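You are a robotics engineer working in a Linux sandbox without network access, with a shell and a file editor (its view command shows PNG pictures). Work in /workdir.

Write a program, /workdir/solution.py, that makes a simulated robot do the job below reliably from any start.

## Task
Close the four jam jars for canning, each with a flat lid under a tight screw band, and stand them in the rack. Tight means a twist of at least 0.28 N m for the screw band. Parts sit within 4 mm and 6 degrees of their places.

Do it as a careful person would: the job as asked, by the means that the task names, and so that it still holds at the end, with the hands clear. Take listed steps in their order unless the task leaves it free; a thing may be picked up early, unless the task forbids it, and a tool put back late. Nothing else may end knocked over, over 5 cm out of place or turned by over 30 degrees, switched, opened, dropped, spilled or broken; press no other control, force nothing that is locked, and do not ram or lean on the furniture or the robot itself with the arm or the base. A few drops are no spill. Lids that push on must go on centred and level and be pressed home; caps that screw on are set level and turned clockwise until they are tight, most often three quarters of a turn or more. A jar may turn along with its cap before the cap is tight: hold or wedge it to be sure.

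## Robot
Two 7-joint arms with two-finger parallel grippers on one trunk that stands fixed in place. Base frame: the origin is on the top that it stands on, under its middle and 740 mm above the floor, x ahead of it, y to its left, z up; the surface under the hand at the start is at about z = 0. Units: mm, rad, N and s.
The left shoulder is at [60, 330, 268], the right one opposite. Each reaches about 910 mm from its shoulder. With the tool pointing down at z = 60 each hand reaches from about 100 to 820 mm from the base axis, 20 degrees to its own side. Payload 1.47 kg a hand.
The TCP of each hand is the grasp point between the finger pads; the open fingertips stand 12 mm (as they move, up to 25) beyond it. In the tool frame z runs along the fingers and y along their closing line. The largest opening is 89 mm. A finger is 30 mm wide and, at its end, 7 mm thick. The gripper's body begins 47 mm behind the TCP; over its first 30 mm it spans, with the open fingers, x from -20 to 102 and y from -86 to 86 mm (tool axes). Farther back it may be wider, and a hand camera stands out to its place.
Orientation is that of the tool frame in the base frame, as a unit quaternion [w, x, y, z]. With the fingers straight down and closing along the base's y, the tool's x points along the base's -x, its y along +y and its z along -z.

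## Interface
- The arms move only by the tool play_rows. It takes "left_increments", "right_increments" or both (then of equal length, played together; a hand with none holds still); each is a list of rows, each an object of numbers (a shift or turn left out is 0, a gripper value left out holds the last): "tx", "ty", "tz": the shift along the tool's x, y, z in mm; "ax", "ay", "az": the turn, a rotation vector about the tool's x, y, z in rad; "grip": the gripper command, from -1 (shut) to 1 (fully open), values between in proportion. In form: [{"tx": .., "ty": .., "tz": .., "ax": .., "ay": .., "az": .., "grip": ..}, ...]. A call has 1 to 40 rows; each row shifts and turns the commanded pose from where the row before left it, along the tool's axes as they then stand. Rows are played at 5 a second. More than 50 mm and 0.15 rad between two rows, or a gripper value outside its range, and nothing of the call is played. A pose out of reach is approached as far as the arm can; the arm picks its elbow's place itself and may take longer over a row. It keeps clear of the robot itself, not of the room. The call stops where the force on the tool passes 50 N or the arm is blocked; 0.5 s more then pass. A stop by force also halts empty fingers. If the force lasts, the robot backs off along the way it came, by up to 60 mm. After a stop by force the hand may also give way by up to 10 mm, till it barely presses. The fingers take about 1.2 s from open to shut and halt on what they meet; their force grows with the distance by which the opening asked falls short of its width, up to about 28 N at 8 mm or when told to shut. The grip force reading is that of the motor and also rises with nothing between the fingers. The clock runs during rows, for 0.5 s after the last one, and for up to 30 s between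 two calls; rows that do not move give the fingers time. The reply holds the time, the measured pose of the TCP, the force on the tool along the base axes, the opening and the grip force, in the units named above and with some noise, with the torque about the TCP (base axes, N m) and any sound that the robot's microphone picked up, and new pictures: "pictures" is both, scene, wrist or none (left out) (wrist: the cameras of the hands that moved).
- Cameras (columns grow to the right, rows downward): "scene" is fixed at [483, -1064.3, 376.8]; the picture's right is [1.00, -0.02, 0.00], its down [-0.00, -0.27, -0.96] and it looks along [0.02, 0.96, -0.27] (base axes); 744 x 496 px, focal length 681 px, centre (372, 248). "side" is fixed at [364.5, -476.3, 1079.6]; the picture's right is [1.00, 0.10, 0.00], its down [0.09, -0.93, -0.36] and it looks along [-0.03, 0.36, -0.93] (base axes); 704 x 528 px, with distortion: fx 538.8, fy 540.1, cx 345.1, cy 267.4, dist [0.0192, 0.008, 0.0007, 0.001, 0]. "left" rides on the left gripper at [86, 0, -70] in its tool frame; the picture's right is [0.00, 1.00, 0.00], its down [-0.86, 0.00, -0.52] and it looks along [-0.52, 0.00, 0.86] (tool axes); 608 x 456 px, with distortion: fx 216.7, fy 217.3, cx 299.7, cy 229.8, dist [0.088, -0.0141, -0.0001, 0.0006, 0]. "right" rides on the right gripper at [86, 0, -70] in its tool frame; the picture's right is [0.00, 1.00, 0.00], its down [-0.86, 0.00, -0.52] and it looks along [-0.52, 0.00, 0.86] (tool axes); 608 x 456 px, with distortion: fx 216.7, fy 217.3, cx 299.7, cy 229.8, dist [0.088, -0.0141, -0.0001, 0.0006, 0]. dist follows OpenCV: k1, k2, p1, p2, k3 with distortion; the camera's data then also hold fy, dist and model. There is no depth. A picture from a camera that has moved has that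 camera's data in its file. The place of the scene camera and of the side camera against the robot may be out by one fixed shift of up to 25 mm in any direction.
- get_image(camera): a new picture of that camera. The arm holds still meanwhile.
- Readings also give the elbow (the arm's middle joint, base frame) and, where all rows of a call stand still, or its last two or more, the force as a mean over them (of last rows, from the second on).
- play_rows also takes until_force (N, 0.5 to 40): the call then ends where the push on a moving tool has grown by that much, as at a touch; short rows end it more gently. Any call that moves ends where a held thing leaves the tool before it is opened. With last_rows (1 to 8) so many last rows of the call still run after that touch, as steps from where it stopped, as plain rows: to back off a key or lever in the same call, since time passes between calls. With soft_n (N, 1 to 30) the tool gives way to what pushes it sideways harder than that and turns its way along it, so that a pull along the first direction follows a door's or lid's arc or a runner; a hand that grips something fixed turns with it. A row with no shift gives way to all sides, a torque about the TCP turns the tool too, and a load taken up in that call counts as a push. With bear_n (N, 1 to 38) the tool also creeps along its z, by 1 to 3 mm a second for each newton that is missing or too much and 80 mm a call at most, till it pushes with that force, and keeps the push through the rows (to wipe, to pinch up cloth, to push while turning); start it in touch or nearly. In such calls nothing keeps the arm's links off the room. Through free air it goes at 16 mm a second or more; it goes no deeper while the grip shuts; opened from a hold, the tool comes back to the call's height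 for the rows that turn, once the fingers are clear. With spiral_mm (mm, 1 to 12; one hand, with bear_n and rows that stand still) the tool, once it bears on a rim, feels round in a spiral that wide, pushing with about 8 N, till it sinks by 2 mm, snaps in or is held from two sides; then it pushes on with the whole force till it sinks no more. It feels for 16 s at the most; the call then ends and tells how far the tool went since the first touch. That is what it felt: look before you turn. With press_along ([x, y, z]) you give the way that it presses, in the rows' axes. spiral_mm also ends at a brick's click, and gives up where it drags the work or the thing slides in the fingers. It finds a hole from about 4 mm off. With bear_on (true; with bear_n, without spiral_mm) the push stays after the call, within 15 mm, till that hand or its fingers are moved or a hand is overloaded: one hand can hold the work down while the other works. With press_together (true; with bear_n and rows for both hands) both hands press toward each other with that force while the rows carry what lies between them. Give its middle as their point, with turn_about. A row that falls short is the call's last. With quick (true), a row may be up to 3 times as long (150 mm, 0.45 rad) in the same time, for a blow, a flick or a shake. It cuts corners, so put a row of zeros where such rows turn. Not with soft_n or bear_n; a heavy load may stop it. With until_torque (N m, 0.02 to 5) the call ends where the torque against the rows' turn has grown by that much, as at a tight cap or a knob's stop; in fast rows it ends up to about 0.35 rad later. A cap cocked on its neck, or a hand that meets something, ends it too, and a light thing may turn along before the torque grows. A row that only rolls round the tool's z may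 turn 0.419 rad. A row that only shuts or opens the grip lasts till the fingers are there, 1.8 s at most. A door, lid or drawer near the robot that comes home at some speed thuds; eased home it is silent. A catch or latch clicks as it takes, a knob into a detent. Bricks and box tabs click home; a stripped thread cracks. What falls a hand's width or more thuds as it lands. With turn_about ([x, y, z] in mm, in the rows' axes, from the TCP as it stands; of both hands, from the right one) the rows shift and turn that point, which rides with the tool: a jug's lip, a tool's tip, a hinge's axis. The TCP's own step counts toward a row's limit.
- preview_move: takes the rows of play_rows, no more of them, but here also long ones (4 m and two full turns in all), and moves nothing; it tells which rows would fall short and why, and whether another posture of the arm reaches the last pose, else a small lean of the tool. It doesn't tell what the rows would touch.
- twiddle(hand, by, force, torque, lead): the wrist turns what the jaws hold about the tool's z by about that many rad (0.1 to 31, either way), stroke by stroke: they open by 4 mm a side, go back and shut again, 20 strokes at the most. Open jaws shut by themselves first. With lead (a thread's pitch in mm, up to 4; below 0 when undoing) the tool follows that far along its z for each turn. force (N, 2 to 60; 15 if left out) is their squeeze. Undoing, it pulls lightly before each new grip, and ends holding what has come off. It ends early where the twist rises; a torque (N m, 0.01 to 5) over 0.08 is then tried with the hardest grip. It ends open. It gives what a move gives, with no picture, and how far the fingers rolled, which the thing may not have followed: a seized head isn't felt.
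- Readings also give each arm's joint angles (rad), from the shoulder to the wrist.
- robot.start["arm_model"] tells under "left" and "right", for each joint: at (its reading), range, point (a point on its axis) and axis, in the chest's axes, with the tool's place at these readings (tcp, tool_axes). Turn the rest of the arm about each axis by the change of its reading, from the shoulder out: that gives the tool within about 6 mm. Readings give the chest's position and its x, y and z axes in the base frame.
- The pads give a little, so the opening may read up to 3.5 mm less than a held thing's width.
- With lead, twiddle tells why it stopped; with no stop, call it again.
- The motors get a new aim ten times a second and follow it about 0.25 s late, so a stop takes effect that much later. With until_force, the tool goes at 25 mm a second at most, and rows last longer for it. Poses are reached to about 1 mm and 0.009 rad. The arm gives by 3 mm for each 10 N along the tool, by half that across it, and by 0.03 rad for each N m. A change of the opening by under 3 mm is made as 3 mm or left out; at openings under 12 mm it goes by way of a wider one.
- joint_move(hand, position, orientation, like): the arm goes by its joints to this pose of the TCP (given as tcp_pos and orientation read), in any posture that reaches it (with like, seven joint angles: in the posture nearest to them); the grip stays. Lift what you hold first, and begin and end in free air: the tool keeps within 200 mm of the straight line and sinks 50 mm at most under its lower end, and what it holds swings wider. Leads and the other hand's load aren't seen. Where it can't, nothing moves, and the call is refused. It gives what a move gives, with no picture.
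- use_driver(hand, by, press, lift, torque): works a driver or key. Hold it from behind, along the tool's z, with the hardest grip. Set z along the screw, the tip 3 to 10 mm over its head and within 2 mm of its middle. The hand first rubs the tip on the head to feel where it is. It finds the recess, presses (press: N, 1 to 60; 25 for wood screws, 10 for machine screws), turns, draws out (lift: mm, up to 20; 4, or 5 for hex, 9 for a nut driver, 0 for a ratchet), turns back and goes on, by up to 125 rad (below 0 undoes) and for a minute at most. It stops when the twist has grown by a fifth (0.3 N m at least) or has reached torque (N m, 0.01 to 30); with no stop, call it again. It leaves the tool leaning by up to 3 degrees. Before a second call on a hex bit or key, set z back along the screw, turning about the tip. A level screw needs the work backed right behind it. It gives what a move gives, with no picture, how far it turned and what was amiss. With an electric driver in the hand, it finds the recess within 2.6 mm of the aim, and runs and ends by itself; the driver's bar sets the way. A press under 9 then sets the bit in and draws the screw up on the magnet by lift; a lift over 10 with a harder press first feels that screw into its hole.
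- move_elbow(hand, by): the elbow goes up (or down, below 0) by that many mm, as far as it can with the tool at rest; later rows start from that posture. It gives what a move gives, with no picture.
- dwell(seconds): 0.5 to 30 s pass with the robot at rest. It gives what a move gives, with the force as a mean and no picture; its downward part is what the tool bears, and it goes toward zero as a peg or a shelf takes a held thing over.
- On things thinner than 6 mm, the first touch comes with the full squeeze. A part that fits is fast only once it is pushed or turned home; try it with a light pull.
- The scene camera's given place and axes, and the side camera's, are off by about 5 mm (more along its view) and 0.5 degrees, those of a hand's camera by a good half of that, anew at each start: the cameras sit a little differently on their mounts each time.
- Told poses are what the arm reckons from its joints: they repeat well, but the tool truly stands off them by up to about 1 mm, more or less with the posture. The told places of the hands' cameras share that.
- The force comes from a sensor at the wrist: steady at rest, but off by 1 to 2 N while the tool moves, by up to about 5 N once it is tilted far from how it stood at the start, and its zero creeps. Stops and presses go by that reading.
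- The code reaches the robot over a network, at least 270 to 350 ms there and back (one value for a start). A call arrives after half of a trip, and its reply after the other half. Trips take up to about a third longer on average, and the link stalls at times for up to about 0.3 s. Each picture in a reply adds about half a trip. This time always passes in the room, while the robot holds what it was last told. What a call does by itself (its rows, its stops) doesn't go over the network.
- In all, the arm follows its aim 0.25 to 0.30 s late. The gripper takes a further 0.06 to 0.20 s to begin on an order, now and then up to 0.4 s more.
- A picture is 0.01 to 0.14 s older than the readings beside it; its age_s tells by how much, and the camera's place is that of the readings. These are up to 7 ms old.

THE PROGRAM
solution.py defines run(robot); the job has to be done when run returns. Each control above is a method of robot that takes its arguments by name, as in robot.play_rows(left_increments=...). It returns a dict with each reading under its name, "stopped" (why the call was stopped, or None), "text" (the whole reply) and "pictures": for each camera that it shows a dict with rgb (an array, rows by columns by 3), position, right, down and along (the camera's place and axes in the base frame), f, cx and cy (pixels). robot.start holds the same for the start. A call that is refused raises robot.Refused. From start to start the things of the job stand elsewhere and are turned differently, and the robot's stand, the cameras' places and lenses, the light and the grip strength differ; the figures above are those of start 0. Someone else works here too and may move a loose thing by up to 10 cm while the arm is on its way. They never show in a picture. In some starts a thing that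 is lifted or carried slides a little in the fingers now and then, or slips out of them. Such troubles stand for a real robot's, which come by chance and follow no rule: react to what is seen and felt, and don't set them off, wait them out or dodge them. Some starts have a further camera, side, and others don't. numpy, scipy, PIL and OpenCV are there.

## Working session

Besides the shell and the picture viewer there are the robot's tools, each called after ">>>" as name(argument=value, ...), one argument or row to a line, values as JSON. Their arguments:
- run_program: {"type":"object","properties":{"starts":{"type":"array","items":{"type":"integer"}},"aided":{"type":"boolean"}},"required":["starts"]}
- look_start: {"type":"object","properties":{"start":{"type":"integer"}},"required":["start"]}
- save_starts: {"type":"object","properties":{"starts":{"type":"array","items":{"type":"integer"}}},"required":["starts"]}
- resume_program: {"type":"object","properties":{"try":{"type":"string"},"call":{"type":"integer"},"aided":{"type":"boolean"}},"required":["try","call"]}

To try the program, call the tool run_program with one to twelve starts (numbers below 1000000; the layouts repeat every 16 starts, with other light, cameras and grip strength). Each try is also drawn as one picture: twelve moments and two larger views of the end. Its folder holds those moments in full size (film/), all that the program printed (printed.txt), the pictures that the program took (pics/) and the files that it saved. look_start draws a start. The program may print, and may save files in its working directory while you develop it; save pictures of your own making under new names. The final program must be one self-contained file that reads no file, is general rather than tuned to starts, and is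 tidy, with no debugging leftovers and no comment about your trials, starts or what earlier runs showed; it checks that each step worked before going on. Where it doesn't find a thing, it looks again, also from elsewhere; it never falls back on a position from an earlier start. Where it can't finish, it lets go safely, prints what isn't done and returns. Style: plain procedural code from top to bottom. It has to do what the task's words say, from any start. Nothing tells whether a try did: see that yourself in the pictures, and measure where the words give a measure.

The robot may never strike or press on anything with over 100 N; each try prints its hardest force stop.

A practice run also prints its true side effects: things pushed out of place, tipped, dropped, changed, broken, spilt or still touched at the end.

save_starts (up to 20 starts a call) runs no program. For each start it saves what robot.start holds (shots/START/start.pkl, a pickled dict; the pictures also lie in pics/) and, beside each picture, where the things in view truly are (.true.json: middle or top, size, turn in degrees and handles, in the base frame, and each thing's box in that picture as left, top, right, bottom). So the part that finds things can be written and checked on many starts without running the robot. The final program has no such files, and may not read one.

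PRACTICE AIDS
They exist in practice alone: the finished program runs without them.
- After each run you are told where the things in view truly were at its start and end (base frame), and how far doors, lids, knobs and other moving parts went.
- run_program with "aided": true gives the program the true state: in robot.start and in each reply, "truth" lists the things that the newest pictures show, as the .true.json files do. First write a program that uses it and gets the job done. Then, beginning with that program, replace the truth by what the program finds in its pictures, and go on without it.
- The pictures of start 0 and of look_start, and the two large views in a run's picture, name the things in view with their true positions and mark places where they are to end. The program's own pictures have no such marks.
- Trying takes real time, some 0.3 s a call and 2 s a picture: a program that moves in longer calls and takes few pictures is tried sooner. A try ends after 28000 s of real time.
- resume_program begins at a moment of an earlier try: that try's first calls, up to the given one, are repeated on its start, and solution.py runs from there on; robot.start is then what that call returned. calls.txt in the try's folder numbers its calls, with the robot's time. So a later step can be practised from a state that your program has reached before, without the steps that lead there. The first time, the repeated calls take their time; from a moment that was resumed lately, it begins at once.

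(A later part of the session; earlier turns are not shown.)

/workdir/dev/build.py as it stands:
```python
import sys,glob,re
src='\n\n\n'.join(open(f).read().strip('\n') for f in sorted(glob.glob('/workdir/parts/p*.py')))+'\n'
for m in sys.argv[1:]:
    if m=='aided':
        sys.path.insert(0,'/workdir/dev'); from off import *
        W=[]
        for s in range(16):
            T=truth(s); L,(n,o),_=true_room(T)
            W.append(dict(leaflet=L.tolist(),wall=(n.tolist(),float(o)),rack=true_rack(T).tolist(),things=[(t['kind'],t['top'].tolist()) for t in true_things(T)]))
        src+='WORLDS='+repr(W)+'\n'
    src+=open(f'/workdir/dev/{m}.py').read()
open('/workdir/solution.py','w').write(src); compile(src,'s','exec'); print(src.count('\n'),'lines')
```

>>> run_program(
  starts=[200,201,202,203,204,205,206,207],
)

```text
start 200: the program ran to its end; ended at 906 s after 442 calls; force stops 0; side effects: none; picture: runs/033_start200/film.png
truly, at the start (base frame, mm): canning rack middle [417.0, -111.0, 27.0], turned -47.0 degrees; strawberry jam jar middle [285.0, 82.0, 38.0], turned -131.0 degrees; flat lid middle [182.0, 98.0, 22.0], turned -45.0 degrees; strawberry jam jar middle [433.0, -352.0, 38.0], turned 37.0 degrees; flat lid middle [592.0, -313.0, 22.0], turned -45.0 degrees; strawberry jam jar middle [186.0, -186.0, 38.0], turned 147.0 degrees; flat lid middle [115.0, 30.0, 22.0], turned -45.0 degrees; strawberry jam jar middle [284.0, -278.0, 38.0], turned 162.0 degrees; flat lid middle [525.0, -381.0, 22.0], turned -45.0 degrees; screw band middle [102.0, 183.0, 7.0], turned 82.0 degrees; screw band middle [724.0, -319.0, 7.0], turned -175.0 degrees; screw band middle [150.0, -72.0, 7.0], turned -163.0 degrees; screw band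 middle [596.0, -455.0, 7.0], turned 119.0 degrees; leaflet middle [635.0, -12.0, 133.0], turned -48.0 degrees
truly, at the end (base frame, mm): canning rack middle [417.0, -111.0, 27.0], turned -47.0 degrees; strawberry jam jar middle [355.0, -107.0, 46.0], turned 136.0 degrees; flat lid middle [355.0, -107.0, 84.0], turned -137.0 degrees; strawberry jam jar middle [416.0, -175.0, 46.0], turned -16.0 degrees; flat lid middle [416.0, -175.0, 84.0], turned -132.0 degrees; strawberry jam jar middle [481.0, -114.0, 46.0], turned -29.0 degrees; flat lid middle [421.0, -49.0, 84.0], turned 160.0 degrees; strawberry jam jar middle [421.0, -48.0, 46.0], turned 106.0 degrees; flat lid middle [481.0, -114.0, 84.0], turned -100.0 degrees; screw band middle [421.0, -48.0, 81.0], turned -151.0 degrees; screw band middle [355.0, -107.0, 81.0], turned -30.0 degrees; screw band middle [481.0, -114.0, 81.0], turned -48.0 degrees; screw band middle [416.0, -175.0, 81.0], turned -148.0 degrees; leaflet middle [635.0, -12.0, 133.0], turned -48.0 degrees

start 201: the program ran to its end; ended at 883 s after 448 calls; force stops 0; side effects: none; picture: runs/033_start201/film.png
truly, at the start (base frame, mm): canning rack middle [449.0, 193.0, 27.0], turned 43.0 degrees; strawberry jam jar middle [326.0, 315.0, 38.0], turned -94.0 degrees; flat lid middle [628.0, 348.0, 22.0], turned -135.0 degrees; strawberry jam jar middle [376.0, -12.0, 38.0], turned 27.0 degrees; flat lid middle [218.0, -62.0, 22.0], turned -135.0 degrees; strawberry jam jar middle [413.0, 519.0, 38.0], turned -180.0 degrees; flat lid middle [560.0, 416.0, 22.0], turned -135.0 degrees; strawberry jam jar middle [266.0, 10.0, 38.0], turned 121.0 degrees; flat lid middle [150.0, 6.0, 22.0], turned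 -135.0 degrees; screw band middle [699.0, 299.0, 7.0], turned -119.0 degrees; screw band middle [223.0, 115.0, 7.0], turned 164.0 degrees; screw band middle [562.0, 517.0, 7.0], turned 177.0 degrees; screw band middle [82.0, -120.0, 7.0], turned 96.0 degrees; leaflet middle [646.0, -43.0, 133.0], turned -127.0 degrees
truly, at the end (base frame, mm): canning rack middle [449.0, 193.0, 27.0], turned 43.0 degrees; strawberry jam jar middle [451.0, 258.0, 46.0], turned 165.0 degrees; flat lid middle [514.0, 192.0, 84.0], turned 127.0 degrees; strawberry jam jar middle [386.0, 197.0, 46.0], turned -43.0 degrees; flat lid middle [386.0, 197.0, 84.0], turned -170.0 degrees; strawberry jam jar middle [513.0, 192.0, 46.0], turned 28.0 degrees; flat lid middle [451.0, 258.0, 84.0], turned 109.0 degrees; strawberry jam jar middle [447.0, 130.0, 46.0], turned 56.0 degrees; flat lid middle [448.0, 130.0, 84.0], turned 157.0 degrees; screw band middle [386.0, 197.0, 81.0], turned -89.0 degrees; screw band middle [513.0, 192.0, 81.0], turned -173.0 degrees; screw band middle [451.0, 258.0, 81.0], turned -132.0 degrees; screw band middle [447.0, 130.0, 81.0], turned -122.0 degrees; leaflet middle [646.0, -43.0, 133.0], turned -127.0 degrees

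start 202: the program ran to its end; ended at 939 s after 492 calls; force stops 0; side effects: none; picture: runs/033_start202/film.png
truly, at the start (base frame, mm): canning rack middle [370.0, 127.0, 27.0], turned 134.0 degrees; strawberry jam jar middle [434.0, 284.0, 38.0], turned 117.0 degrees; flat lid middle [592.0, 383.0, 22.0], turned -135.0 degrees; strawberry jam jar middle [310.0, -41.0, 38.0], turned -24.0 degrees; flat lid middle [182.0, -27.0, 22.0], turned -135.0 degrees; strawberry jam jar middle [511.0, 224.0, 38.0], turned -126.0 degrees; flat lid middle [524.0, 451.0, 22.0], turned -135.0 degrees; strawberry jam jar middle [308.0, 307.0, 38.0], turned -69.0 degrees; flat lid middle [115.0, 41.0, 22.0], turned -135.0 degrees; screw band middle [439.0, 514.0, 7.0], turned 146.0 degrees; screw band middle [215.0, -250.0, 7.0], turned -156.0 degrees; screw band middle [632.0, 482.0, 7.0], turned 17.0 degrees; screw band middle [23.0, -165.0, 7.0], turned -15.0 degrees; leaflet middle [579.0, -16.0, 133.0], turned -130.0 degrees
truly, at the end (base frame, mm): canning rack middle [370.0, 127.0, 27.0], turned 134.0 degrees; strawberry jam jar middle [370.0, 190.0, 46.0], turned 12.0 degrees; flat lid middle [433.0, 126.0, 84.0], turned -166.0 degrees; strawberry jam jar middle [369.0, 63.0, 46.0], turned -144.0 degrees; flat lid middle [369.0, 63.0, 84.0], turned 106.0 degrees; strawberry jam jar middle [434.0, 126.0, 46.0], turned -138.0 degrees; flat lid middle [370.0, 190.0, 84.0], turned 126.0 degrees; strawberry jam jar middle [306.0, 128.0, 46.0], turned 14.0 degrees; flat lid middle [306.0, 128.0, 84.0], turned -50.0 degrees; screw band middle [370.0, 190.0, 81.0], turned 171.0 degrees; screw band middle [306.0, 128.0, 81.0], turned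 -131.0 degrees; screw band middle [434.0, 126.0, 81.0], turned 72.0 degrees; screw band middle [369.0, 63.0, 81.0], turned -65.0 degrees; leaflet middle [579.0, -16.0, 133.0], turned -130.0 degrees

start 203: the program ran to its end; ended at 1021 s after 513 calls; force stops 0; side effects: none; picture: runs/033_start203/film.png
truly, at the start (base frame, mm): canning rack middle [392.0, -122.0, 27.0], turned 129.0 degrees; strawberry jam jar middle [261.0, -253.0, 38.0], turned -137.0 degrees; flat lid middle [182.0, 98.0, 22.0], turned -45.0 degrees; strawberry jam jar middle [607.0, -175.0, 38.0], turned 47.0 degrees; flat lid middle [592.0, -313.0, 22.0], turned -45.0 degrees; strawberry jam jar middle [59.0, 86.0, 38.0], turned -137.0 degrees; flat lid middle [115.0, 30.0, 22.0], turned -45.0 degrees; strawberry jam jar middle [712.0, -250.0, 38.0], turned -60.0 degrees; flat lid middle [525.0, -381.0, 22.0], turned -45.0 degrees; screw band middle [4.0, 154.0, 7.0], turned -49.0 degrees; screw band middle [709.0, -399.0, 7.0], turned 14.0 degrees; screw band middle [143.0, -175.0, 7.0], turned -56.0 degrees; screw band middle [601.0, -528.0, 7.0], turned -58.0 degrees; leaflet middle [540.0, 144.0, 133.0], turned -40.0 degrees
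truly, at the end (base frame, mm): canning rack middle [392.0, -122.0, 27.0], turned 129.0 degrees; strawberry jam jar middle [398.0, -59.0, 46.0], turned 153.0 degrees; flat lid middle [398.0, -60.0, 84.0], turned 163.0 degrees; strawberry jam jar middle [456.0, -128.0, 46.0], turned -150.0 degrees; flat lid middle [455.0, -128.0, 84.0], turned 131.0 degrees; strawberry jam jar middle [386.0, -186.0, 46.0], turned 101.0 degrees; flat lid middle [386.0, -185.0, 84.0], turned -162.0 degrees; strawberry jam jar middle [328.0, -115.0, 46.0], turned 157.0 degrees; flat lid middle [328.0, -116.0, 84.0], turned 146.0 degrees; screw band middle [398.0, -59.0, 81.0], turned 25.0 degrees; screw band middle [456.0, -128.0, 81.0], turned -12.0 degrees; screw band middle [328.0, -115.0, 81.0], turned -73.0 degrees; screw band middle [386.0, -186.0, 81.0], turned -10.0 degrees; leaflet middle [540.0, 144.0, 133.0], turned -40.0 degrees

start 204: the program ran to its end; ended at 884 s after 439 calls; force stops 0; side effects: none; picture: runs/033_start204/film.png
truly, at the start (base frame, mm): canning rack middle [295.0, 284.0, 27.0], turned -154.0 degrees; strawberry jam jar middle [506.0, 247.0, 38.0], turned 57.0 degrees; flat lid middle [592.0, 313.0, 22.0], turned -135.0 degrees; strawberry jam jar middle [393.0, 115.0, 38.0], turned -60.0 degrees; flat lid middle [182.0, -98.0, 22.0], turned -135.0 degrees; strawberry jam jar middle [608.0, 490.0, 38.0], turned 60.0 degrees; flat lid middle [525.0, 381.0, 22.0], turned -135.0 degrees; strawberry jam jar middle [236.0, 64.0, 38.0], turned -34.0 degrees; flat lid middle [115.0, -30.0, 22.0], turned -135.0 degrees; screw band middle [436.0, 438.0, 7.0], turned -117.0 degrees; screw band middle [292.0, -180.0,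 7.0], turned 90.0 degrees; screw band middle [726.0, 394.0, 7.0], turned 79.0 degrees; screw band middle [110.0, 199.0, 7.0], turned 141.0 degrees; leaflet middle [569.0, -34.0, 133.0], turned -144.0 degrees
truly, at the end (base frame, mm): canning rack middle [295.0, 284.0, 27.0], turned -154.0 degrees; strawberry jam jar middle [355.0, 263.0, 46.0], turned -76.0 degrees; flat lid middle [356.0, 264.0, 84.0], turned 82.0 degrees; strawberry jam jar middle [235.0, 305.0, 46.0], turned -92.0 degrees; flat lid middle [276.0, 223.0, 84.0], turned 50.0 degrees; strawberry jam jar middle [316.0, 344.0, 46.0], turned -78.0 degrees; flat lid middle [316.0, 344.0, 84.0], turned 124.0 degrees; strawberry jam jar middle [276.0, 223.0, 46.0], turned 162.0 degrees; flat lid middle [236.0, 305.0, 84.0], turned -146.0 degrees; screw band middle [316.0, 344.0, 81.0], turned -120.0 degrees; screw band middle [276.0, 223.0, 81.0], turned 83.0 degrees; screw band middle [355.0, 263.0, 81.0], turned 52.0 degrees; screw band middle [235.0, 305.0, 81.0], turned -70.0 degrees; leaflet middle [569.0, -34.0, 133.0], turned -144.0 degrees

start 205: the program ran to its end; ended at 1000 s after 493 calls; force stops 0; side effects: none; picture: runs/033_start205/film.png
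truly, at the start (base frame, mm): canning rack middle [392.0, 66.0, 27.0], turned 51.0 degrees; strawberry jam jar middle [500.0, 211.0, 38.0], turned -63.0 degrees; flat lid middle [593.0, 313.0, 22.0], turned -135.0 degrees; strawberry jam jar middle [235.0, -37.0, 38.0], turned -55.0 degrees; flat lid middle [182.0, -98.0, 22.0], turned -135.0 degrees; strawberry jam jar middle [399.0, 323.0, 38.0], turned -69.0 degrees; flat lid middle [525.0, 380.0, 22.0], turned -135.0 degrees; strawberry jam jar middle [141.0, 212.0, 38.0], turned 176.0 degrees; flat lid middle [115.0, -30.0, 22.0], turned -135.0 degrees; screw band middle [682.0, 256.0, 7.0], turned 173.0 degrees; screw band middle [211.0, -237.0, 7.0], turned 87.0 degrees; screw band middle [582.0, 549.0, 7.0], turned 126.0 degrees; screw band middle [21.0, -124.0, 7.0], turned -134.0 degrees; leaflet middle [582.0, -73.0, 133.0], turned -143.0 degrees
truly, at the end (base frame, mm): canning rack middle [392.0, 66.0, 27.0], turned 51.0 degrees; strawberry jam jar middle [399.0, 3.0, 46.0], turned 104.0 degrees; flat lid middle [399.0, 3.0, 84.0], turned 45.0 degrees; strawberry jam jar middle [329.0, 61.0, 46.0], turned -141.0 degrees; flat lid middle [329.0, 62.0, 84.0], turned 136.0 degrees; strawberry jam jar middle [386.0, 130.0, 46.0], turned 142.0 degrees; flat lid middle [386.0, 129.0, 84.0], turned 95.0 degrees; strawberry jam jar middle [456.0, 73.0, 46.0], turned 34.0 degrees; flat lid middle [456.0, 72.0, 84.0], turned 124.0 degrees; screw band middle [386.0, 130.0, 81.0], turned -179.0 degrees; screw band middle [399.0, 3.0, 81.0], turned 106.0 degrees; screw band middle [456.0, 73.0, 81.0], turned 69.0 degrees; screw band middle [329.0, 61.0, 81.0], turned -3.0 degrees; leaflet middle [582.0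, -73.0, 133.0], turned -143.0 degrees

start 206: the program ran to its end; ended at 1003 s after 482 calls; force stops 0; side effects: none; picture: runs/033_start206/film.png
truly, at the start (base frame, mm): canning rack middle [388.0, 76.0, 27.0], turned -135.0 degrees; strawberry jam jar middle [527.0, 231.0, 38.0], turned 78.0 degrees; flat lid middle [593.0, 313.0, 22.0], turned -135.0 degrees; strawberry jam jar middle [146.0, 66.0, 38.0], turned -155.0 degrees; flat lid middle [182.0, -98.0, 22.0], turned -135.0 degrees; strawberry jam jar middle [575.0, 465.0, 38.0], turned -91.0 degrees; flat lid middle [525.0, 380.0, 22.0], turned -135.0 degrees; strawberry jam jar middle [254.0, 218.0, 38.0], turned -118.0 degrees; flat lid middle [115.0, -30.0, 22.0], turned -135.0 degrees; screw band middle [795.0, 344.0, 7.0], turned 95.0 degrees; screw band middle [285.0, -82.0, 7.0], turned 142.0 degrees; screw band middle [316.0, 319.0, 7.0], turned -51.0 degrees; screw band middle [-4.0, -199.0, 7.0], turned -134.0 degrees; leaflet middle [646.0, 18.0, 133.0], turned -130.0 degrees
truly, at the end (base frame, mm): canning rack middle [388.0, 76.0, 27.0], turned -135.0 degrees; strawberry jam jar middle [450.0, 77.0, 46.0], turned -61.0 degrees; flat lid middle [451.0, 77.0, 84.0], turned 91.0 degrees; strawberry jam jar middle [324.0, 77.0, 46.0], turned -98.0 degrees; flat lid middle [324.0, 77.0, 84.0], turned -62.0 degrees; strawberry jam jar middle [389.0, 141.0, 46.0], turned 53.0 degrees; flat lid middle [388.0, 141.0, 84.0], turned 17.0 degrees; strawberry jam jar middle [388.0, 12.0, 46.0], turned -161.0 degrees; flat lid middle [387.0, 13.0, 84.0], turned -96.0 degrees; screw band middle [388.0, 12.0, 81.0], turned 78.0 degrees; screw band middle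 [450.0, 77.0, 81.0], turned -111.0 degrees; screw band middle [389.0, 141.0, 81.0], turned -141.0 degrees; screw band middle [324.0, 77.0, 81.0], turned -89.0 degrees; leaflet middle [646.0, 18.0, 133.0], turned -130.0 degrees

start 207: the program ran to its end; ended at 881 s after 456 calls; force stops 0; side effects: none; picture: runs/033_start207/film.png
truly, at the start (base frame, mm): canning rack middle [378.0, 71.0, 27.0], turned -77.0 degrees; strawberry jam jar middle [544.0, -77.0, 38.0], turned 126.0 degrees; flat lid middle [690.0, -48.0, 22.0], turned 180.0 degrees; strawberry jam jar middle [179.0, -133.0, 38.0], turned -169.0 degrees; flat lid middle [110.0, -48.0, 22.0], turned 180.0 degrees; strawberry jam jar middle [568.0, 141.0, 38.0], turned -157.0 degrees; flat lid middle [690.0, 48.0, 22.0], turned 180.0 degrees; strawberry jam jar middle [356.0, -159.0, 38.0], turned 102.0 degrees; flat lid middle [110.0, 48.0, 22.0], turned 180.0 degrees; screw band middle [804.0, -53.0, 7.0], turned 9.0 degrees; screw band middle [-11.0, -119.0, 7.0], turned -21.0 degrees; screw band middle [772.0, 152.0, 7.0], turned -146.0 degrees; screw band middle [59.0, 148.0, 7.0], turned -162.0 degrees; leaflet middle [396.0, -326.0, 133.0], turned 179.0 degrees
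truly, at the end (base frame, mm): canning rack middle [378.0, 71.0, 27.0], turned -77.0 degrees; strawberry jam jar middle [324.0, 105.0, 46.0], turned 17.0 degrees; flat lid middle [434.0, 37.0, 84.0], turned 88.0 degrees; strawberry jam jar middle [412.0, 126.0, 46.0], turned 73.0 degrees; flat lid middle [411.0, 126.0, 84.0], turned 56.0 degrees; strawberry jam jar middle [345.0, 18.0, 46.0], turned 33.0 degrees; flat lid middle [324.0, 105.0, 84.0], turned 96.0 degrees; strawberry jam jar middle [433.0, 37.0, 46.0], turned -77.0 degrees; flat lid middle [344.0, 18.0, 84.0], turned -15.0 degrees; screw band middle [345.0, 18.0, 81.0], turned -44.0 degrees; screw band middle [412.0, 126.0, 81.0], turned 48.0 degrees; screw band middle [324.0, 105.0, 81.0], turned -145.0 degrees; screw band middle [433.0, 37.0, 81.0], turned -43.0 degrees; leaflet middle [396.0, -326.0, 133.0], turned 179.0 degrees
```

```bash
cd /workdir; ls runs | tail -5; cat dev/sh.sh
```

```text
033_start203
033_start204
033_start205
033_start206
033_start207
tidy(){ sed 's/; the commanded.*//; s/stopped in row/STOP/; s/ play_//; s/(left hand)//; s/(right hand)//; s/the torque grew by the amount asked//' | cut -c1-${1:-170}; }
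export OMP_NUM_THREADS=1
brief(){ for d in "$@"; do echo "== $d $(grep -h 'twist_home' $d/printed.txt | awk '{printf "%.2f ", $3}') lower: $(grep -h '   lower' $d/printed.txt | awk '{printf "%s ", $NF}')"; grep -E "went wrong|MOVED|SLID|CRASH|Error|REFUSED|PREVIEW|Not done|All four|While clear" $d/printed.txt | cut -c1-${W:-200} | uniq -c | head -${N:-12}; done; }
```

```bash
cd /workdir; . dev/sh.sh; N=8 W=170 brief runs/033_*; diff -rq parts /tmp/parts_033
```

```text
== runs/033_start200 0.50 0.61 0.64 0.62  lower: 0.1 2.8 -0.6 0.6 1.4 -0.3 1.2 2.1 0.5 0.4 2.4 -1.7 0.8 0.7 
      1    SLID [-6.3  0.  11.7] by [-4.8  0.  -2. ] lean 0.400 []
      1 All four jars are closed and stand in the rack. Their bands bore 0.61, 0.64, 0.62, 0.50 N m.
== runs/033_start201 0.44 0.54 0.59 0.54  lower: 2.4 0.1 0.0 2.1 -0.1 0.4 1.7 -0.1 -0.1 2.8 0.6 -0.2 -0.4 
      1 A step went wrong: the fingers met something above the band
      1    MOVED band [699.6 299.4  14.5] [717.1 352.1  14.5] []
      1 All four jars are closed and stand in the rack. Their bands bore 0.44, 0.54, 0.59, 0.54 N m.
== runs/033_start202 0.43 0.55 0.54 0.44  lower: 1.5 0.7 1.2 1.9 0.4 0.4 0.1 0.3 -0.3 -0.5 1.8 -0.2 1.5 0.8 
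      1 A step went wrong: the fingers missed the band
      1    MOVED band [ 214.  -249.4   14.5] [ 237.3 -295.3   14.5] []
      1 A step went wrong: the left hand cannot get at the place
      1 All four jars are closed and stand in the rack. Their bands bore 0.54, 0.44, 0.43, 0.55 N m.
== runs/033_start203 0.56 0.48 0.49 0.55  lower: 0.2 0.2 0.4 0.6 1.1 0.2 1.0 3.2 -0.0 0.8 1.2 -0.6 -0.4 0.3 -0.0 
      1 All four jars are closed and stand in the rack. Their bands bore 0.55, 0.48, 0.49, 0.56 N m.
== runs/033_start204 0.58 0.48 0.57 0.47  lower: 2.1 0.8 1.7 1.3 0.6 1.3 0.9 0.2 0.3 0.7 0.2 1.1 2.2 
      1    SLID [-1.3 -0.4  3.8] by [-1.5 -0.4 -4.4] lean -0.005 []
      1 All four jars are closed and stand in the rack. Their bands bore 0.57, 0.47, 0.58, 0.48 N m.
== runs/033_start205 0.57 0.52 0.49 0.60  lower: 0.3 0.3 0.4 0.3 0.2 0.5 1.4 0.1 0.3 -2.4 0.0 1.7 0.3 0.8 1.2 
      1 A step went wrong: the fingers met something above the band
      1    MOVED band [680.9 257.3  14.5] [689.2 317.5  14.5] []
      1    SLID [-0.7  0.9  5. ] by [ 0.2  0.2 -2.8] lean -0.007 []
      1 All four jars are closed and stand in the rack. Their bands bore 0.52, 0.57, 0.49, 0.60 N m.
== runs/033_start206 0.51 0.47 0.54 0.56  lower: 0.4 0.7 1.5 -1.5 -0.4 1.8 -0.6 0.4 0.1 0.6 -4.3 0.3 -0.1 0.3 
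      1    SLID [ 3.  -0.6  6.6] by [ 1.8 -0.9 -1.5] lean 0.036 []
      1    SLID [ 0.5  0.3 11.6] by [0.5 0.3 3.1] lean -0.002 []
      1 A step went wrong: there is nothing under the lid
      1    SLID [ 1.5 -0.   7.2] by [ 0.5  0.1 -9.6] lean -0.024 []
      1 All four jars are closed and stand in the rack. Their bands bore 0.51, 0.54, 0.56, 0.47 N m.
== runs/033_start207 0.57 0.53 0.57 0.61  lower: 0.3 0.2 0.9 1.9 0.7 -0.0 1.0 2.5 1.1 0.1 0.6 2.6 -0.2 0.5 0.7 
      1 All four jars are closed and stand in the rack. Their bands bore 0.53, 0.57, 0.61, 0.57 N m.
```

```bash
cd /workdir; . dev/sh.sh; grep -n -B14 -A14 "nothing under the lid" runs/033_start206/printed.txt | tidy 170; echo ------; grep -n -B6 -A8 "cannot get at" runs/033_start202/printed.txt | tidy 170
```

```text
422-  [365] l x9 force6 t=764.0 p=[115.2, -29.3, 41.7] yaw=-53 F=[0.3, 0.2, 0.8] Tz=-0.02 w=70.0  
423-  [366] l grip0.12 t=765.5 p=[115.2, -29.2, 41.8] yaw=-53 F=[0.13, 0.27, 0.82] Tz=-0.02 w=52.4  
424-  [367] l x5 t=767.4 p=[115.1, -29.4, 134.9] yaw=-53 F=[0.2, 0.1, 0.4] Tz=-0.03 w=52.4  
425-PUT_LID left jar[251. 216.  76.] (real 1213)
426-  [368] l joint t=769.2 p=[179.0, 50.4, 153.7] yaw=-26 F=[0.2, 0.1, 0.5] Tz=-0.03 w=52.4  
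427-  [369] l joint t=770.6 p=[206.7, 130.9, 152.8] yaw=-0 F=[0.3, 0.2, 0.6] Tz=-0.03 w=52.4  
428-  [370] l joint t=772.0 p=[205.2, 195.3, 134.7] yaw=25 F=[0.1, 0.1, 0.3] Tz=-0.02 w=52.4  
429-  [372] picture p045 left
430-   hold [ 1.1 -0.2 16.8] by [ 1.  -0.2  0. ] lean 0.000 []
431-   pin jar [254.2 218.   76. ] by [3.2 2.  0. ] []
432-  [373] l dwell t=774.5 p=[205.3, 195.1, 134.8] yaw=25 F=[0.17, 0.05, 0.45] Tz=-0.01 w=52.4  
433-  [374] l x4 t=776.1 p=[254.1, 217.9, 134.5] yaw=25 F=[0.1, 0.0, 0.5] Tz=-0.03 w=52.4  
434-  [375] l x7 force4 t=778.4 p=[253.1, 217.7, 103.5] yaw=25 F=[0.1, 0.2, 0.4] Tz=-0.03 w=52.4  
435-  [376] l x13 force3.5 t=781.9 p=[253.4, 217.3, 87.0] yaw=25 F=[0.7, 0.2, 2.9] Tz=-0.01 w=52.0  
436:TROUBLE in put_lid there is nothing under the lid
437:A step went wrong: there is nothing under the lid
438-MAKE_SAFE (real 1227)
439-  [377] l dwell t=783.2 p=[253.3, 217.3, 86.5] yaw=25 F=[-0.2, 0.18, 2.96] Tz=-0.02 w=52.0  
440-  [378] l grip0.12 t=784.3 p=[253.3, 217.3, 86.5] yaw=25 F=[-0.35, 0.3, 2.76] Tz=-0.01 w=52.0  
441-  [379] l x12 t=787.6 p=[252.6, 217.9, 199.7] yaw=25 F=[0.4, 0.2, 0.3] Tz=-0.02 w=52.0  
442-SURVEY 0 (real 1233)
443-PUT_LID left jar[254.2 218.   76. ] (real 1234)
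444-  [380] l joint t=789.1 p=[207.8, 196.4, 134.5] yaw=25 F=[0.1, 0.1, 0.4] Tz=-0.03 w=52.0  
445-  [382] picture p046 left
446-   SLID [ 1.5 -0.   7.2] by [ 0.5  0.1 -9.6] lean -0.024 []
447-   pin jar [254.  218.3  76. ] by [-0.2  0.3  0. ] []
448-  [383] l dwell t=791.5 p=[208.2, 196.5, 134.9] yaw=26 F=[0.19, 0.31, 0.55] Tz=-0.03 w=52.0  
449-  [384] l x4 t=793.2 p=[252.7, 217.5, 134.7] yaw=26 F=[0.0, 0.2, 0.4] Tz=-0.02 w=52.0  
450-  [385] l x9 force4 t=795.9 p=[252.7, 217.6, 94.1] yaw=26 F=[0.6, -0.1, 0.7] Tz=-0.02 w=52.0  
451-  [386] l x13 force3.5 t=799.1 p=[252.5, 217.5, 81.2] yaw=26 F=[0.1, 0.1, 1.5] Tz=-0.02 w=51.6 STOP 12 : F
------
312-TAKE left band[ 214.  -249.4   14.5] 0.0 (real 727)
313-  [265] l joint t=501.0 p=[214.0, -249.6, 134.7] yaw=-47 F=[0.3, -0.3, -0.5] Tz=0.0 w=75.1  
314-  [267] picture p038 left
315-   pin band [ 237.3 -295.3   14.5] by [-0. -0.  0.] []
316-   MOVED band [ 214.  -249.4   14.5] [ 237.3 -295.3   14.5] []
317-   NOTCALM
318:TROUBLE in take the left hand cannot get at the place
319:A step went wrong: the left hand cannot get at the place
320-MAKE_SAFE (real 731)
321-  [268] l dwell t=503.5 p=[214.1, -249.9, 135.4] yaw=-47 F=[0.13, -0.36, -0.25] Tz=0.01 w=75.7  
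322-  [269] l x7 t=505.8 p=[213.9, -249.2, 199.4] yaw=-47 F=[0.2, -0.4, -0.5] Tz=0.0 w=75.7  
323-SURVEY 0 (real 734)
324-TAKE right band[  23.  -165.    14.5] 0.4 (real 735)
325-  [270] r grip0.71 t=508.4 p=[289.9, -329.8, 420.0] yaw=0 F=[-0.04, 0.08, -0.34] Tz=0.0 w=75.7  
326-  [271] l joint t=510.5 p=[205.3, -42.5, 400.8] yaw=-69 F=[0.1, -0.1, -0.1] Tz=0.0 w=75.1  
327-  [272] l joint t=513.7 p=[235.4, 478.4, 420.2] yaw=40 F=[0.4, -0.3, -0.1] Tz=0.01 w=75.1  
```

```bash
cd /workdir; cat parts/p70_job.py 2>/dev/null || ls parts
```

```text
# ---------------------------------------------------------------- closing a jar

def put_lid(hand, jar):
    """Lay the held lid on the jar's mouth and see that it lies in the middle."""
    if not seat(hand, jar, lambda: at_height(jar["top"], LID_ON_JAR), "put"):
        raise Trouble("the lid does not go down onto its jar")
    mouth = at_height(jar["top"], LID_ON_JAR)
    forget(state["holds"][hand]["thing"])
    jar.update(stage=LIDDED, top=mouth)
    let_go(hand)
    pinpoint(snap(hand), jar)
    jar["skew"] = jar["top"] - mouth
    jar["askew"] = length(jar["skew"]) > min(2.5 + jar["fails"] / 2, 3.5)
    if jar["askew"]:
        raise Trouble("the lid lies off centre")


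def lift_lid(hand, jar, lean):
    """Take a lid that does not sit well off its jar. Where the jar comes along, the lid lies flush with it and stays."""
    lid = new_thing("lid", jar["top"])
    grasp(hand, lid, lean)
    if lifts_jar(hand):
        state["holds"][hand]["thing"] = jar
        touch_down(hand, 20)
        let_go(hand)
        jar.update(top=at_height(jar["top"], LID_ON_JAR), skew=np.zeros(3))
    else:
        state["things"].append(lid)
        jar.update(stage=BARE, top=at_height(jar["top"] - jar["skew"], JAR_TOPS[BARE]), skew=np.zeros(3))
        rise(hand, HOVER["lid"])


def run_band_down(hand, jar):
    """Set the held band on the jar, turn it into the thread under a light push and lift the jar by it."""
    hold = state["holds"][hand]
    if not seat(hand, jar, lambda: at_height(jar["top"] - 0.6 * jar["skew"].clip(-2, 2), BAND_ON_JAR), "screw"):
        jar["askew"] = True
        raise Trouble("the band does not go down over the lid")
    forget(hold["thing"])
    hold.update(thing=jar, fails=0)
    jar.update(stage=BANDED, top=at_height(jar["top"], JAR_TOPS[BANDED]), skew=np.zeros(3))
    square_up(hand)
    glide(hand, place_of(hand) - 2 * UP, tool_down(bearing(axes_of(hand)[:, 0])))
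    screw(hand, STROKE, 0.8 * PITCH * STROKE / (2 * np.pi), 0.2, hold["offset"], until_torque=0.2)
    hold["lean"] = 0.0
    lift_by_band(hand, jar)


def lift_by_band(hand, jar):
    """Lift the band; the weight tells whether its thread has taken the jar along."""
    if not lifts_jar(hand):
        state["holds"][hand]["thing"] = new_thing("band", jar["top"])
        jar.update(stage=LIDDED, top=at_height(jar["top"], LID_ON_JAR))
        raise Trouble("the band has not taken the thread")
    rise(hand, HOVER["jar"])


def take(hand, thing, lean):
    """Pick a thing up."""
    may_come_off = thing["stage"] == BANDED and not thing["tilt"].any()
    grasp(hand, thing, lean)
    if may_come_off:
        lift_by_band(hand, thing)
    else:
        rise(hand, HOVER[thing["kind"]])


def meetings(hand):
    """Plans for where a hand waits with its jar, how it turns the band, and how the other comes to hold the glass."""
    holder, hold = OTHER[hand], state["holds"][hand]
    tops = np.array(list(itertools.product(range(240, 561, 60), range(-300, 301, 60), (240.0, 290.0))))
    costs = ((400 - apart(tops, state["arms"][hand]["shoulder"])).clip(0) + 2 * tops[:, 2]
             + np.abs(apart(tops, state["arms"][holder]["shoulder"]) - 560) - 3 * np.minimum(clutter_gap(tops), 150))
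    costs += 120 * min(hold["thing"]["fails"], 3) * chance.random(len(tops))
    for tried, top in enumerate(tops[np.argsort(costs)[:70]]):
        yaws = bearing(top - state["arms"][hand]["shoulder"]) + np.linspace(2.0, 2.9, 4)
        axes = np.array([tool_down(yaw) for yaw in yaws])
        places = top - axes @ hold["offset"]
        turning = ways_through(hand, [(places, axes @ turn(angle * UP), OPEN["band"], hold)
                                      for angle in np.linspace(0, STROKE, 13)], resting(holder))
        if not turning or turning[0]["room"] < 4:
            continue
        sides = bearing(top - state["arms"][holder]["shoulder"]) + np.linspace(-2.0, 2.0, 21)
        axes = np.array([tool_down(side + np.pi, 1.4, side) for side in sides])
        places = top - HOLD_BELOW * UP - 8 * heading(sides)
        middles, radii, links = arm_balls(hand, turning[0]["postures"], OPEN["band"])
        holding = ways_through(holder, [(places - back * axes[:, :, 2], axes, FULL_OPENING, None) for back in (75, 35, 0)],
                               (middles, radii - ARM_GAP * (links == 7)))
        holding = [way for way in holding if way["room"] > 4 and np.abs(way["postures"][:, 5]).min() > 0.3]
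        there = turning[0]["postures"][0]
        for way, aside in itertools.product(holding[:8 if tried < 30 else 1], (0.0, 0.8)):
            wait, _ = coming = there - aside * np.outer([1, 0], np.eye(7)[0])
            ends, waiting = np.array([state["rests"][holder], way["postures"][0]]), arm_balls(hand, wait, 61, hold)
            if (clearances(hand, wait, 61, hold, resting(holder)).min() > 10
                    and clearances(holder, ends[1], FULL_OPENING, None, waiting).min() > 4
                    and leg_is_clear(hand, coming, arm_balls(holder, ends[1], FULL_OPENING), coming)
                    and (leg_is_clear(holder, ends, waiting, ends) if tried < 30
                         else find_route(holder, *ends, waiting) is not None)):
                yield wait, turning[0], way
                break


def meet(hand):
    """Bring the held jar in front of the other hand's open fingers. Gives the posture from which it came there."""
    holder = OTHER[hand]
    rest(holder)
    if opening_of(holder) < FULL_OPENING - 3:
        grip(holder, FULL_OPENING)
    for wait, turning, holding in itertools.islice(meetings(hand), 5):
        if travel(hand, wait) and enter(holder, [holding]) and enter(hand, [turning]):
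            return wait
        rest(holder)
    raise Trouble("the hands cannot meet")


def twist_of(hand):
    """The torque with which the band resists being turned clockwise, as a mean over a few readings."""
    readings = [state["reading"]] + [call("dwell", seconds=0.5) for _ in range(2)]
    return np.mean([reading[hand + "_torque"][2] for reading in readings])


def twist_home(hand, zero):
    """Turn the band of a jar that is held fast till it is tight. Gives the greatest twist that it bore."""
    hold, greatest = state["holds"][hand], 0.0
    for _ in range(4):
        first, part = bearing(axes_of(hand)[:, 0]), STROKE / 3 - 0.15
        if not all(screw(hand, part, PITCH * part / (2 * np.pi), 0.037, hold["offset"], until_torque=0.15)
                   for _ in range(3)):
            loaded = 0
            for _ in range(12):
                screw(hand, 0.025, 0.0, 0.013, hold["offset"])
                if state["reading"][hand + "_torque"][2] - zero > 0.1:
                    greatest = max(greatest, twist_of(hand) - zero)
                    loaded += 1
                if greatest > FIRM or loaded == 5:
                    break
        if greatest > FIRM:
            break
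        grip_anew(hand, hold, (first + 0.2 - bearing(axes_of(hand)[:, 0])) % (2 * np.pi) - 0.2)
    return greatest


def tighten(hand):
    """Give the glass to the other hand to hold, and twist the band tight."""
    holder, hold, wait = OTHER[hand], state["holds"][hand], meet(hand)
    top = place_of(hand) + axes_of(hand) @ hold["offset"]
    look(hand, None)
    if abs(hold["lean"]) > SLIGHT:
        raise Trouble("the jar has tilted in the fingers")
    level_load(hand, top)
    zero, (outside, axes) = twist_of(hand), state["aims"][holder]
    glass = place_of(hand) + axes_of(hand) @ (hold["offset"] * [1, 0, 1]) - HOLD_BELOW * UP
    try:
        if not slide(holder, glass - 8 * heading(bearing(axes[:, 2])), step=5, until_force=6):
            raise Trouble("the holding hand met the jar too early")
        grip(holder, SHUT["jar"])
        if not gripping(holder, "jar"):
            raise Trouble("the holding hand missed the jar")
        square_up(hand)
        twist = twist_home(hand, zero)
    finally:
        if gripping(holder, "jar") and not gripping(hand, "band"):
            grip_anew(hand, hold)
        grip(holder, FULL_OPENING)
        slide(holder, outside, axes, step=15)
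    if twist < TIGHT * (1.1 if hold["thing"]["fails"] < 3 else 1.0):
        raise Trouble(f"the band bore only {twist:.2f} N m")
    hold["thing"].update(stage=TIGHTENED, twist=twist, fails=0)
    hold["fails"] = 0
    if abs(wait[0] - joints(hand)[0]) > 0.4:
        travel(hand, wait)


def stow(hand, ring):
    """Stand the held jar in a ring of the rack and see that it stands there."""
    jar = state["holds"][hand]["thing"]
    if not seat(hand, "rack", lambda: ring_top(ring), "put"):
        raise Trouble("the jar does not go down into its ring")
    let_go(hand)
    look(hand, jar)
    if length(jar["top"] - ring_top(ring)) > 8:
        raise Trouble("the jar does not stand in its ring")
    jar.update(stage=RACKED, ring=ring, top=ring_top(ring))


# ---------------------------------------------------------------- the job

def can_add(hand, hold, jar):
    """Whether a hand that holds a lid or a band in this way can put it on the jar."""
    if NEXT_PART.get(jar["stage"]) != hold["thing"]["kind"] or jar["askew"] or astray(jar):
        return False
    if hold["thing"]["kind"] == "lid":
        return good_way(hand, "put", hold, jar["top"])
    return abs(hold["lean"]) < SLIGHT and can_screw(hand, jar["top"])


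def use_load(hand):
    """Do the next step with what the hand holds; where it cannot, put that down to be taken anew."""
    hold = state["holds"][hand]
    thing = state["busy"] = hold["thing"]
    if hold["fails"] % 3 == 2 and thing["kind"] != "lid":
        return set_aside(hand)
    if thing["upturned"]:
        return turn_over(hand)
    for jar in sorted(lying("jar"), key=lambda jar: (jar["fails"], jar is not state["jar"])):
        if can_add(hand, hold, jar):
            state["busy"] = jar
            return put_lid(hand, jar) if thing["kind"] == "lid" else run_band_down(hand, jar)
    if thing["stage"] == BANDED and abs(hold["lean"]) < SLIGHT:
        return tighten(hand)
    ring = free_ring(hand, hold) if thing["stage"] == TIGHTENED and hold["by"] == "band" else None
    return set_aside(hand) if ring is None else stow(hand, ring)


def takers(thing):
    """The hands that can take a thing, each with the lean that it needs and how awkward that is."""
    leans = {hand: best_lean(hand, thing) for hand in HANDS}
    return [(hand, lean[0], lean[1] + abs(apart(thing["top"], state["arms"][hand]["shoulder"]) - 450) / 1000
             + thing["tries"] // 2 * chance.random()) for hand, lean in leans.items() if lean]


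def open_jars():
    """The jars on which there is something to do, and for which the next part is at hand."""
    return [jar for jar in lying("jar") if jar["stage"] != RACKED and lying(NEXT_PART.get(jar["stage"]))]


def turn_of(jar):
    """A jar's place in the queue: one that has fallen or come far goes first, unless it keeps giving trouble."""
    return jar["fails"] // (4 if astray(jar) else 2), not astray(jar), -jar["stage"]


def take_next():
    """Pick up the next part for a jar, or else what has to be moved so that part and jar come together."""
    first = min(map(turn_of, open_jars()))
    jars = [(jar, [hand for hand in HANDS if can_screw(hand, jar["top"])]) for jar in open_jars() if turn_of(jar) == first]
    jar, workers = min(jars, key=lambda entry: (entry[0] is not state["jar"], len(entry[1])))
    state["jar"] = state["busy"] = jar
    options = takers(new_thing("lid", jar["top"])) if jar["askew"] and jar["stage"] == LIDDED else []
    jar["askew"] = False
    if options:
        hand, lean, _ = min(options, key=lambda option: option[2])
        return lift_lid(hand, jar, lean)
    if jar["stage"] < BANDED and not astray(jar):
        kind = NEXT_PART[jar["stage"]]
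        for part in lying(kind) if workers else []:
            able = takers(part)
            for hand, lean, effort in able:
                direct = (good_way(hand, "put", new_hold(part, lean), jar["top"]) if kind == "lid"
                          else hand in workers and not lean)
                if direct or kind == "band":
                    cost = (0 if direct else 3 + 2 * part["shifts"]) + 0.5 * sum(not other[1] for other in able)
                    cost += apart(part["top"], jar["top"]) / 700 + 2 * part["fails"]
                    options.append((cost + effort, hand, part, lean))
    if not options or min(option[0] for option in options) > 8.5:
        for hand, lean, effort in takers(jar):
            stuck = jar["stage"] == BANDED and not jar["tilt"].any() and free_ring(hand, new_hold(jar, lean)) is None
            options.append((8.5 + effort + 4 * jar["shifts"] + 2 * stuck, hand, jar, lean))
    if not options:
        raise Trouble("neither hand can get at a jar")
    _, hand, thing, lean = min(options, key=lambda option: option[0])
    state["busy"] = thing
    return take(hand, thing, lean)
```

```bash
cd /workdir; python dev/build.py; wc -l solution.py; python -c "import ast;ast.parse(open('solution.py').read())"; cp solution.py /tmp/solution_034.py; grep -nE "open\(|truth|pickle|imwrite|\.save\(" solution.py
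```

```text
2058 lines
2058 solution.py
```

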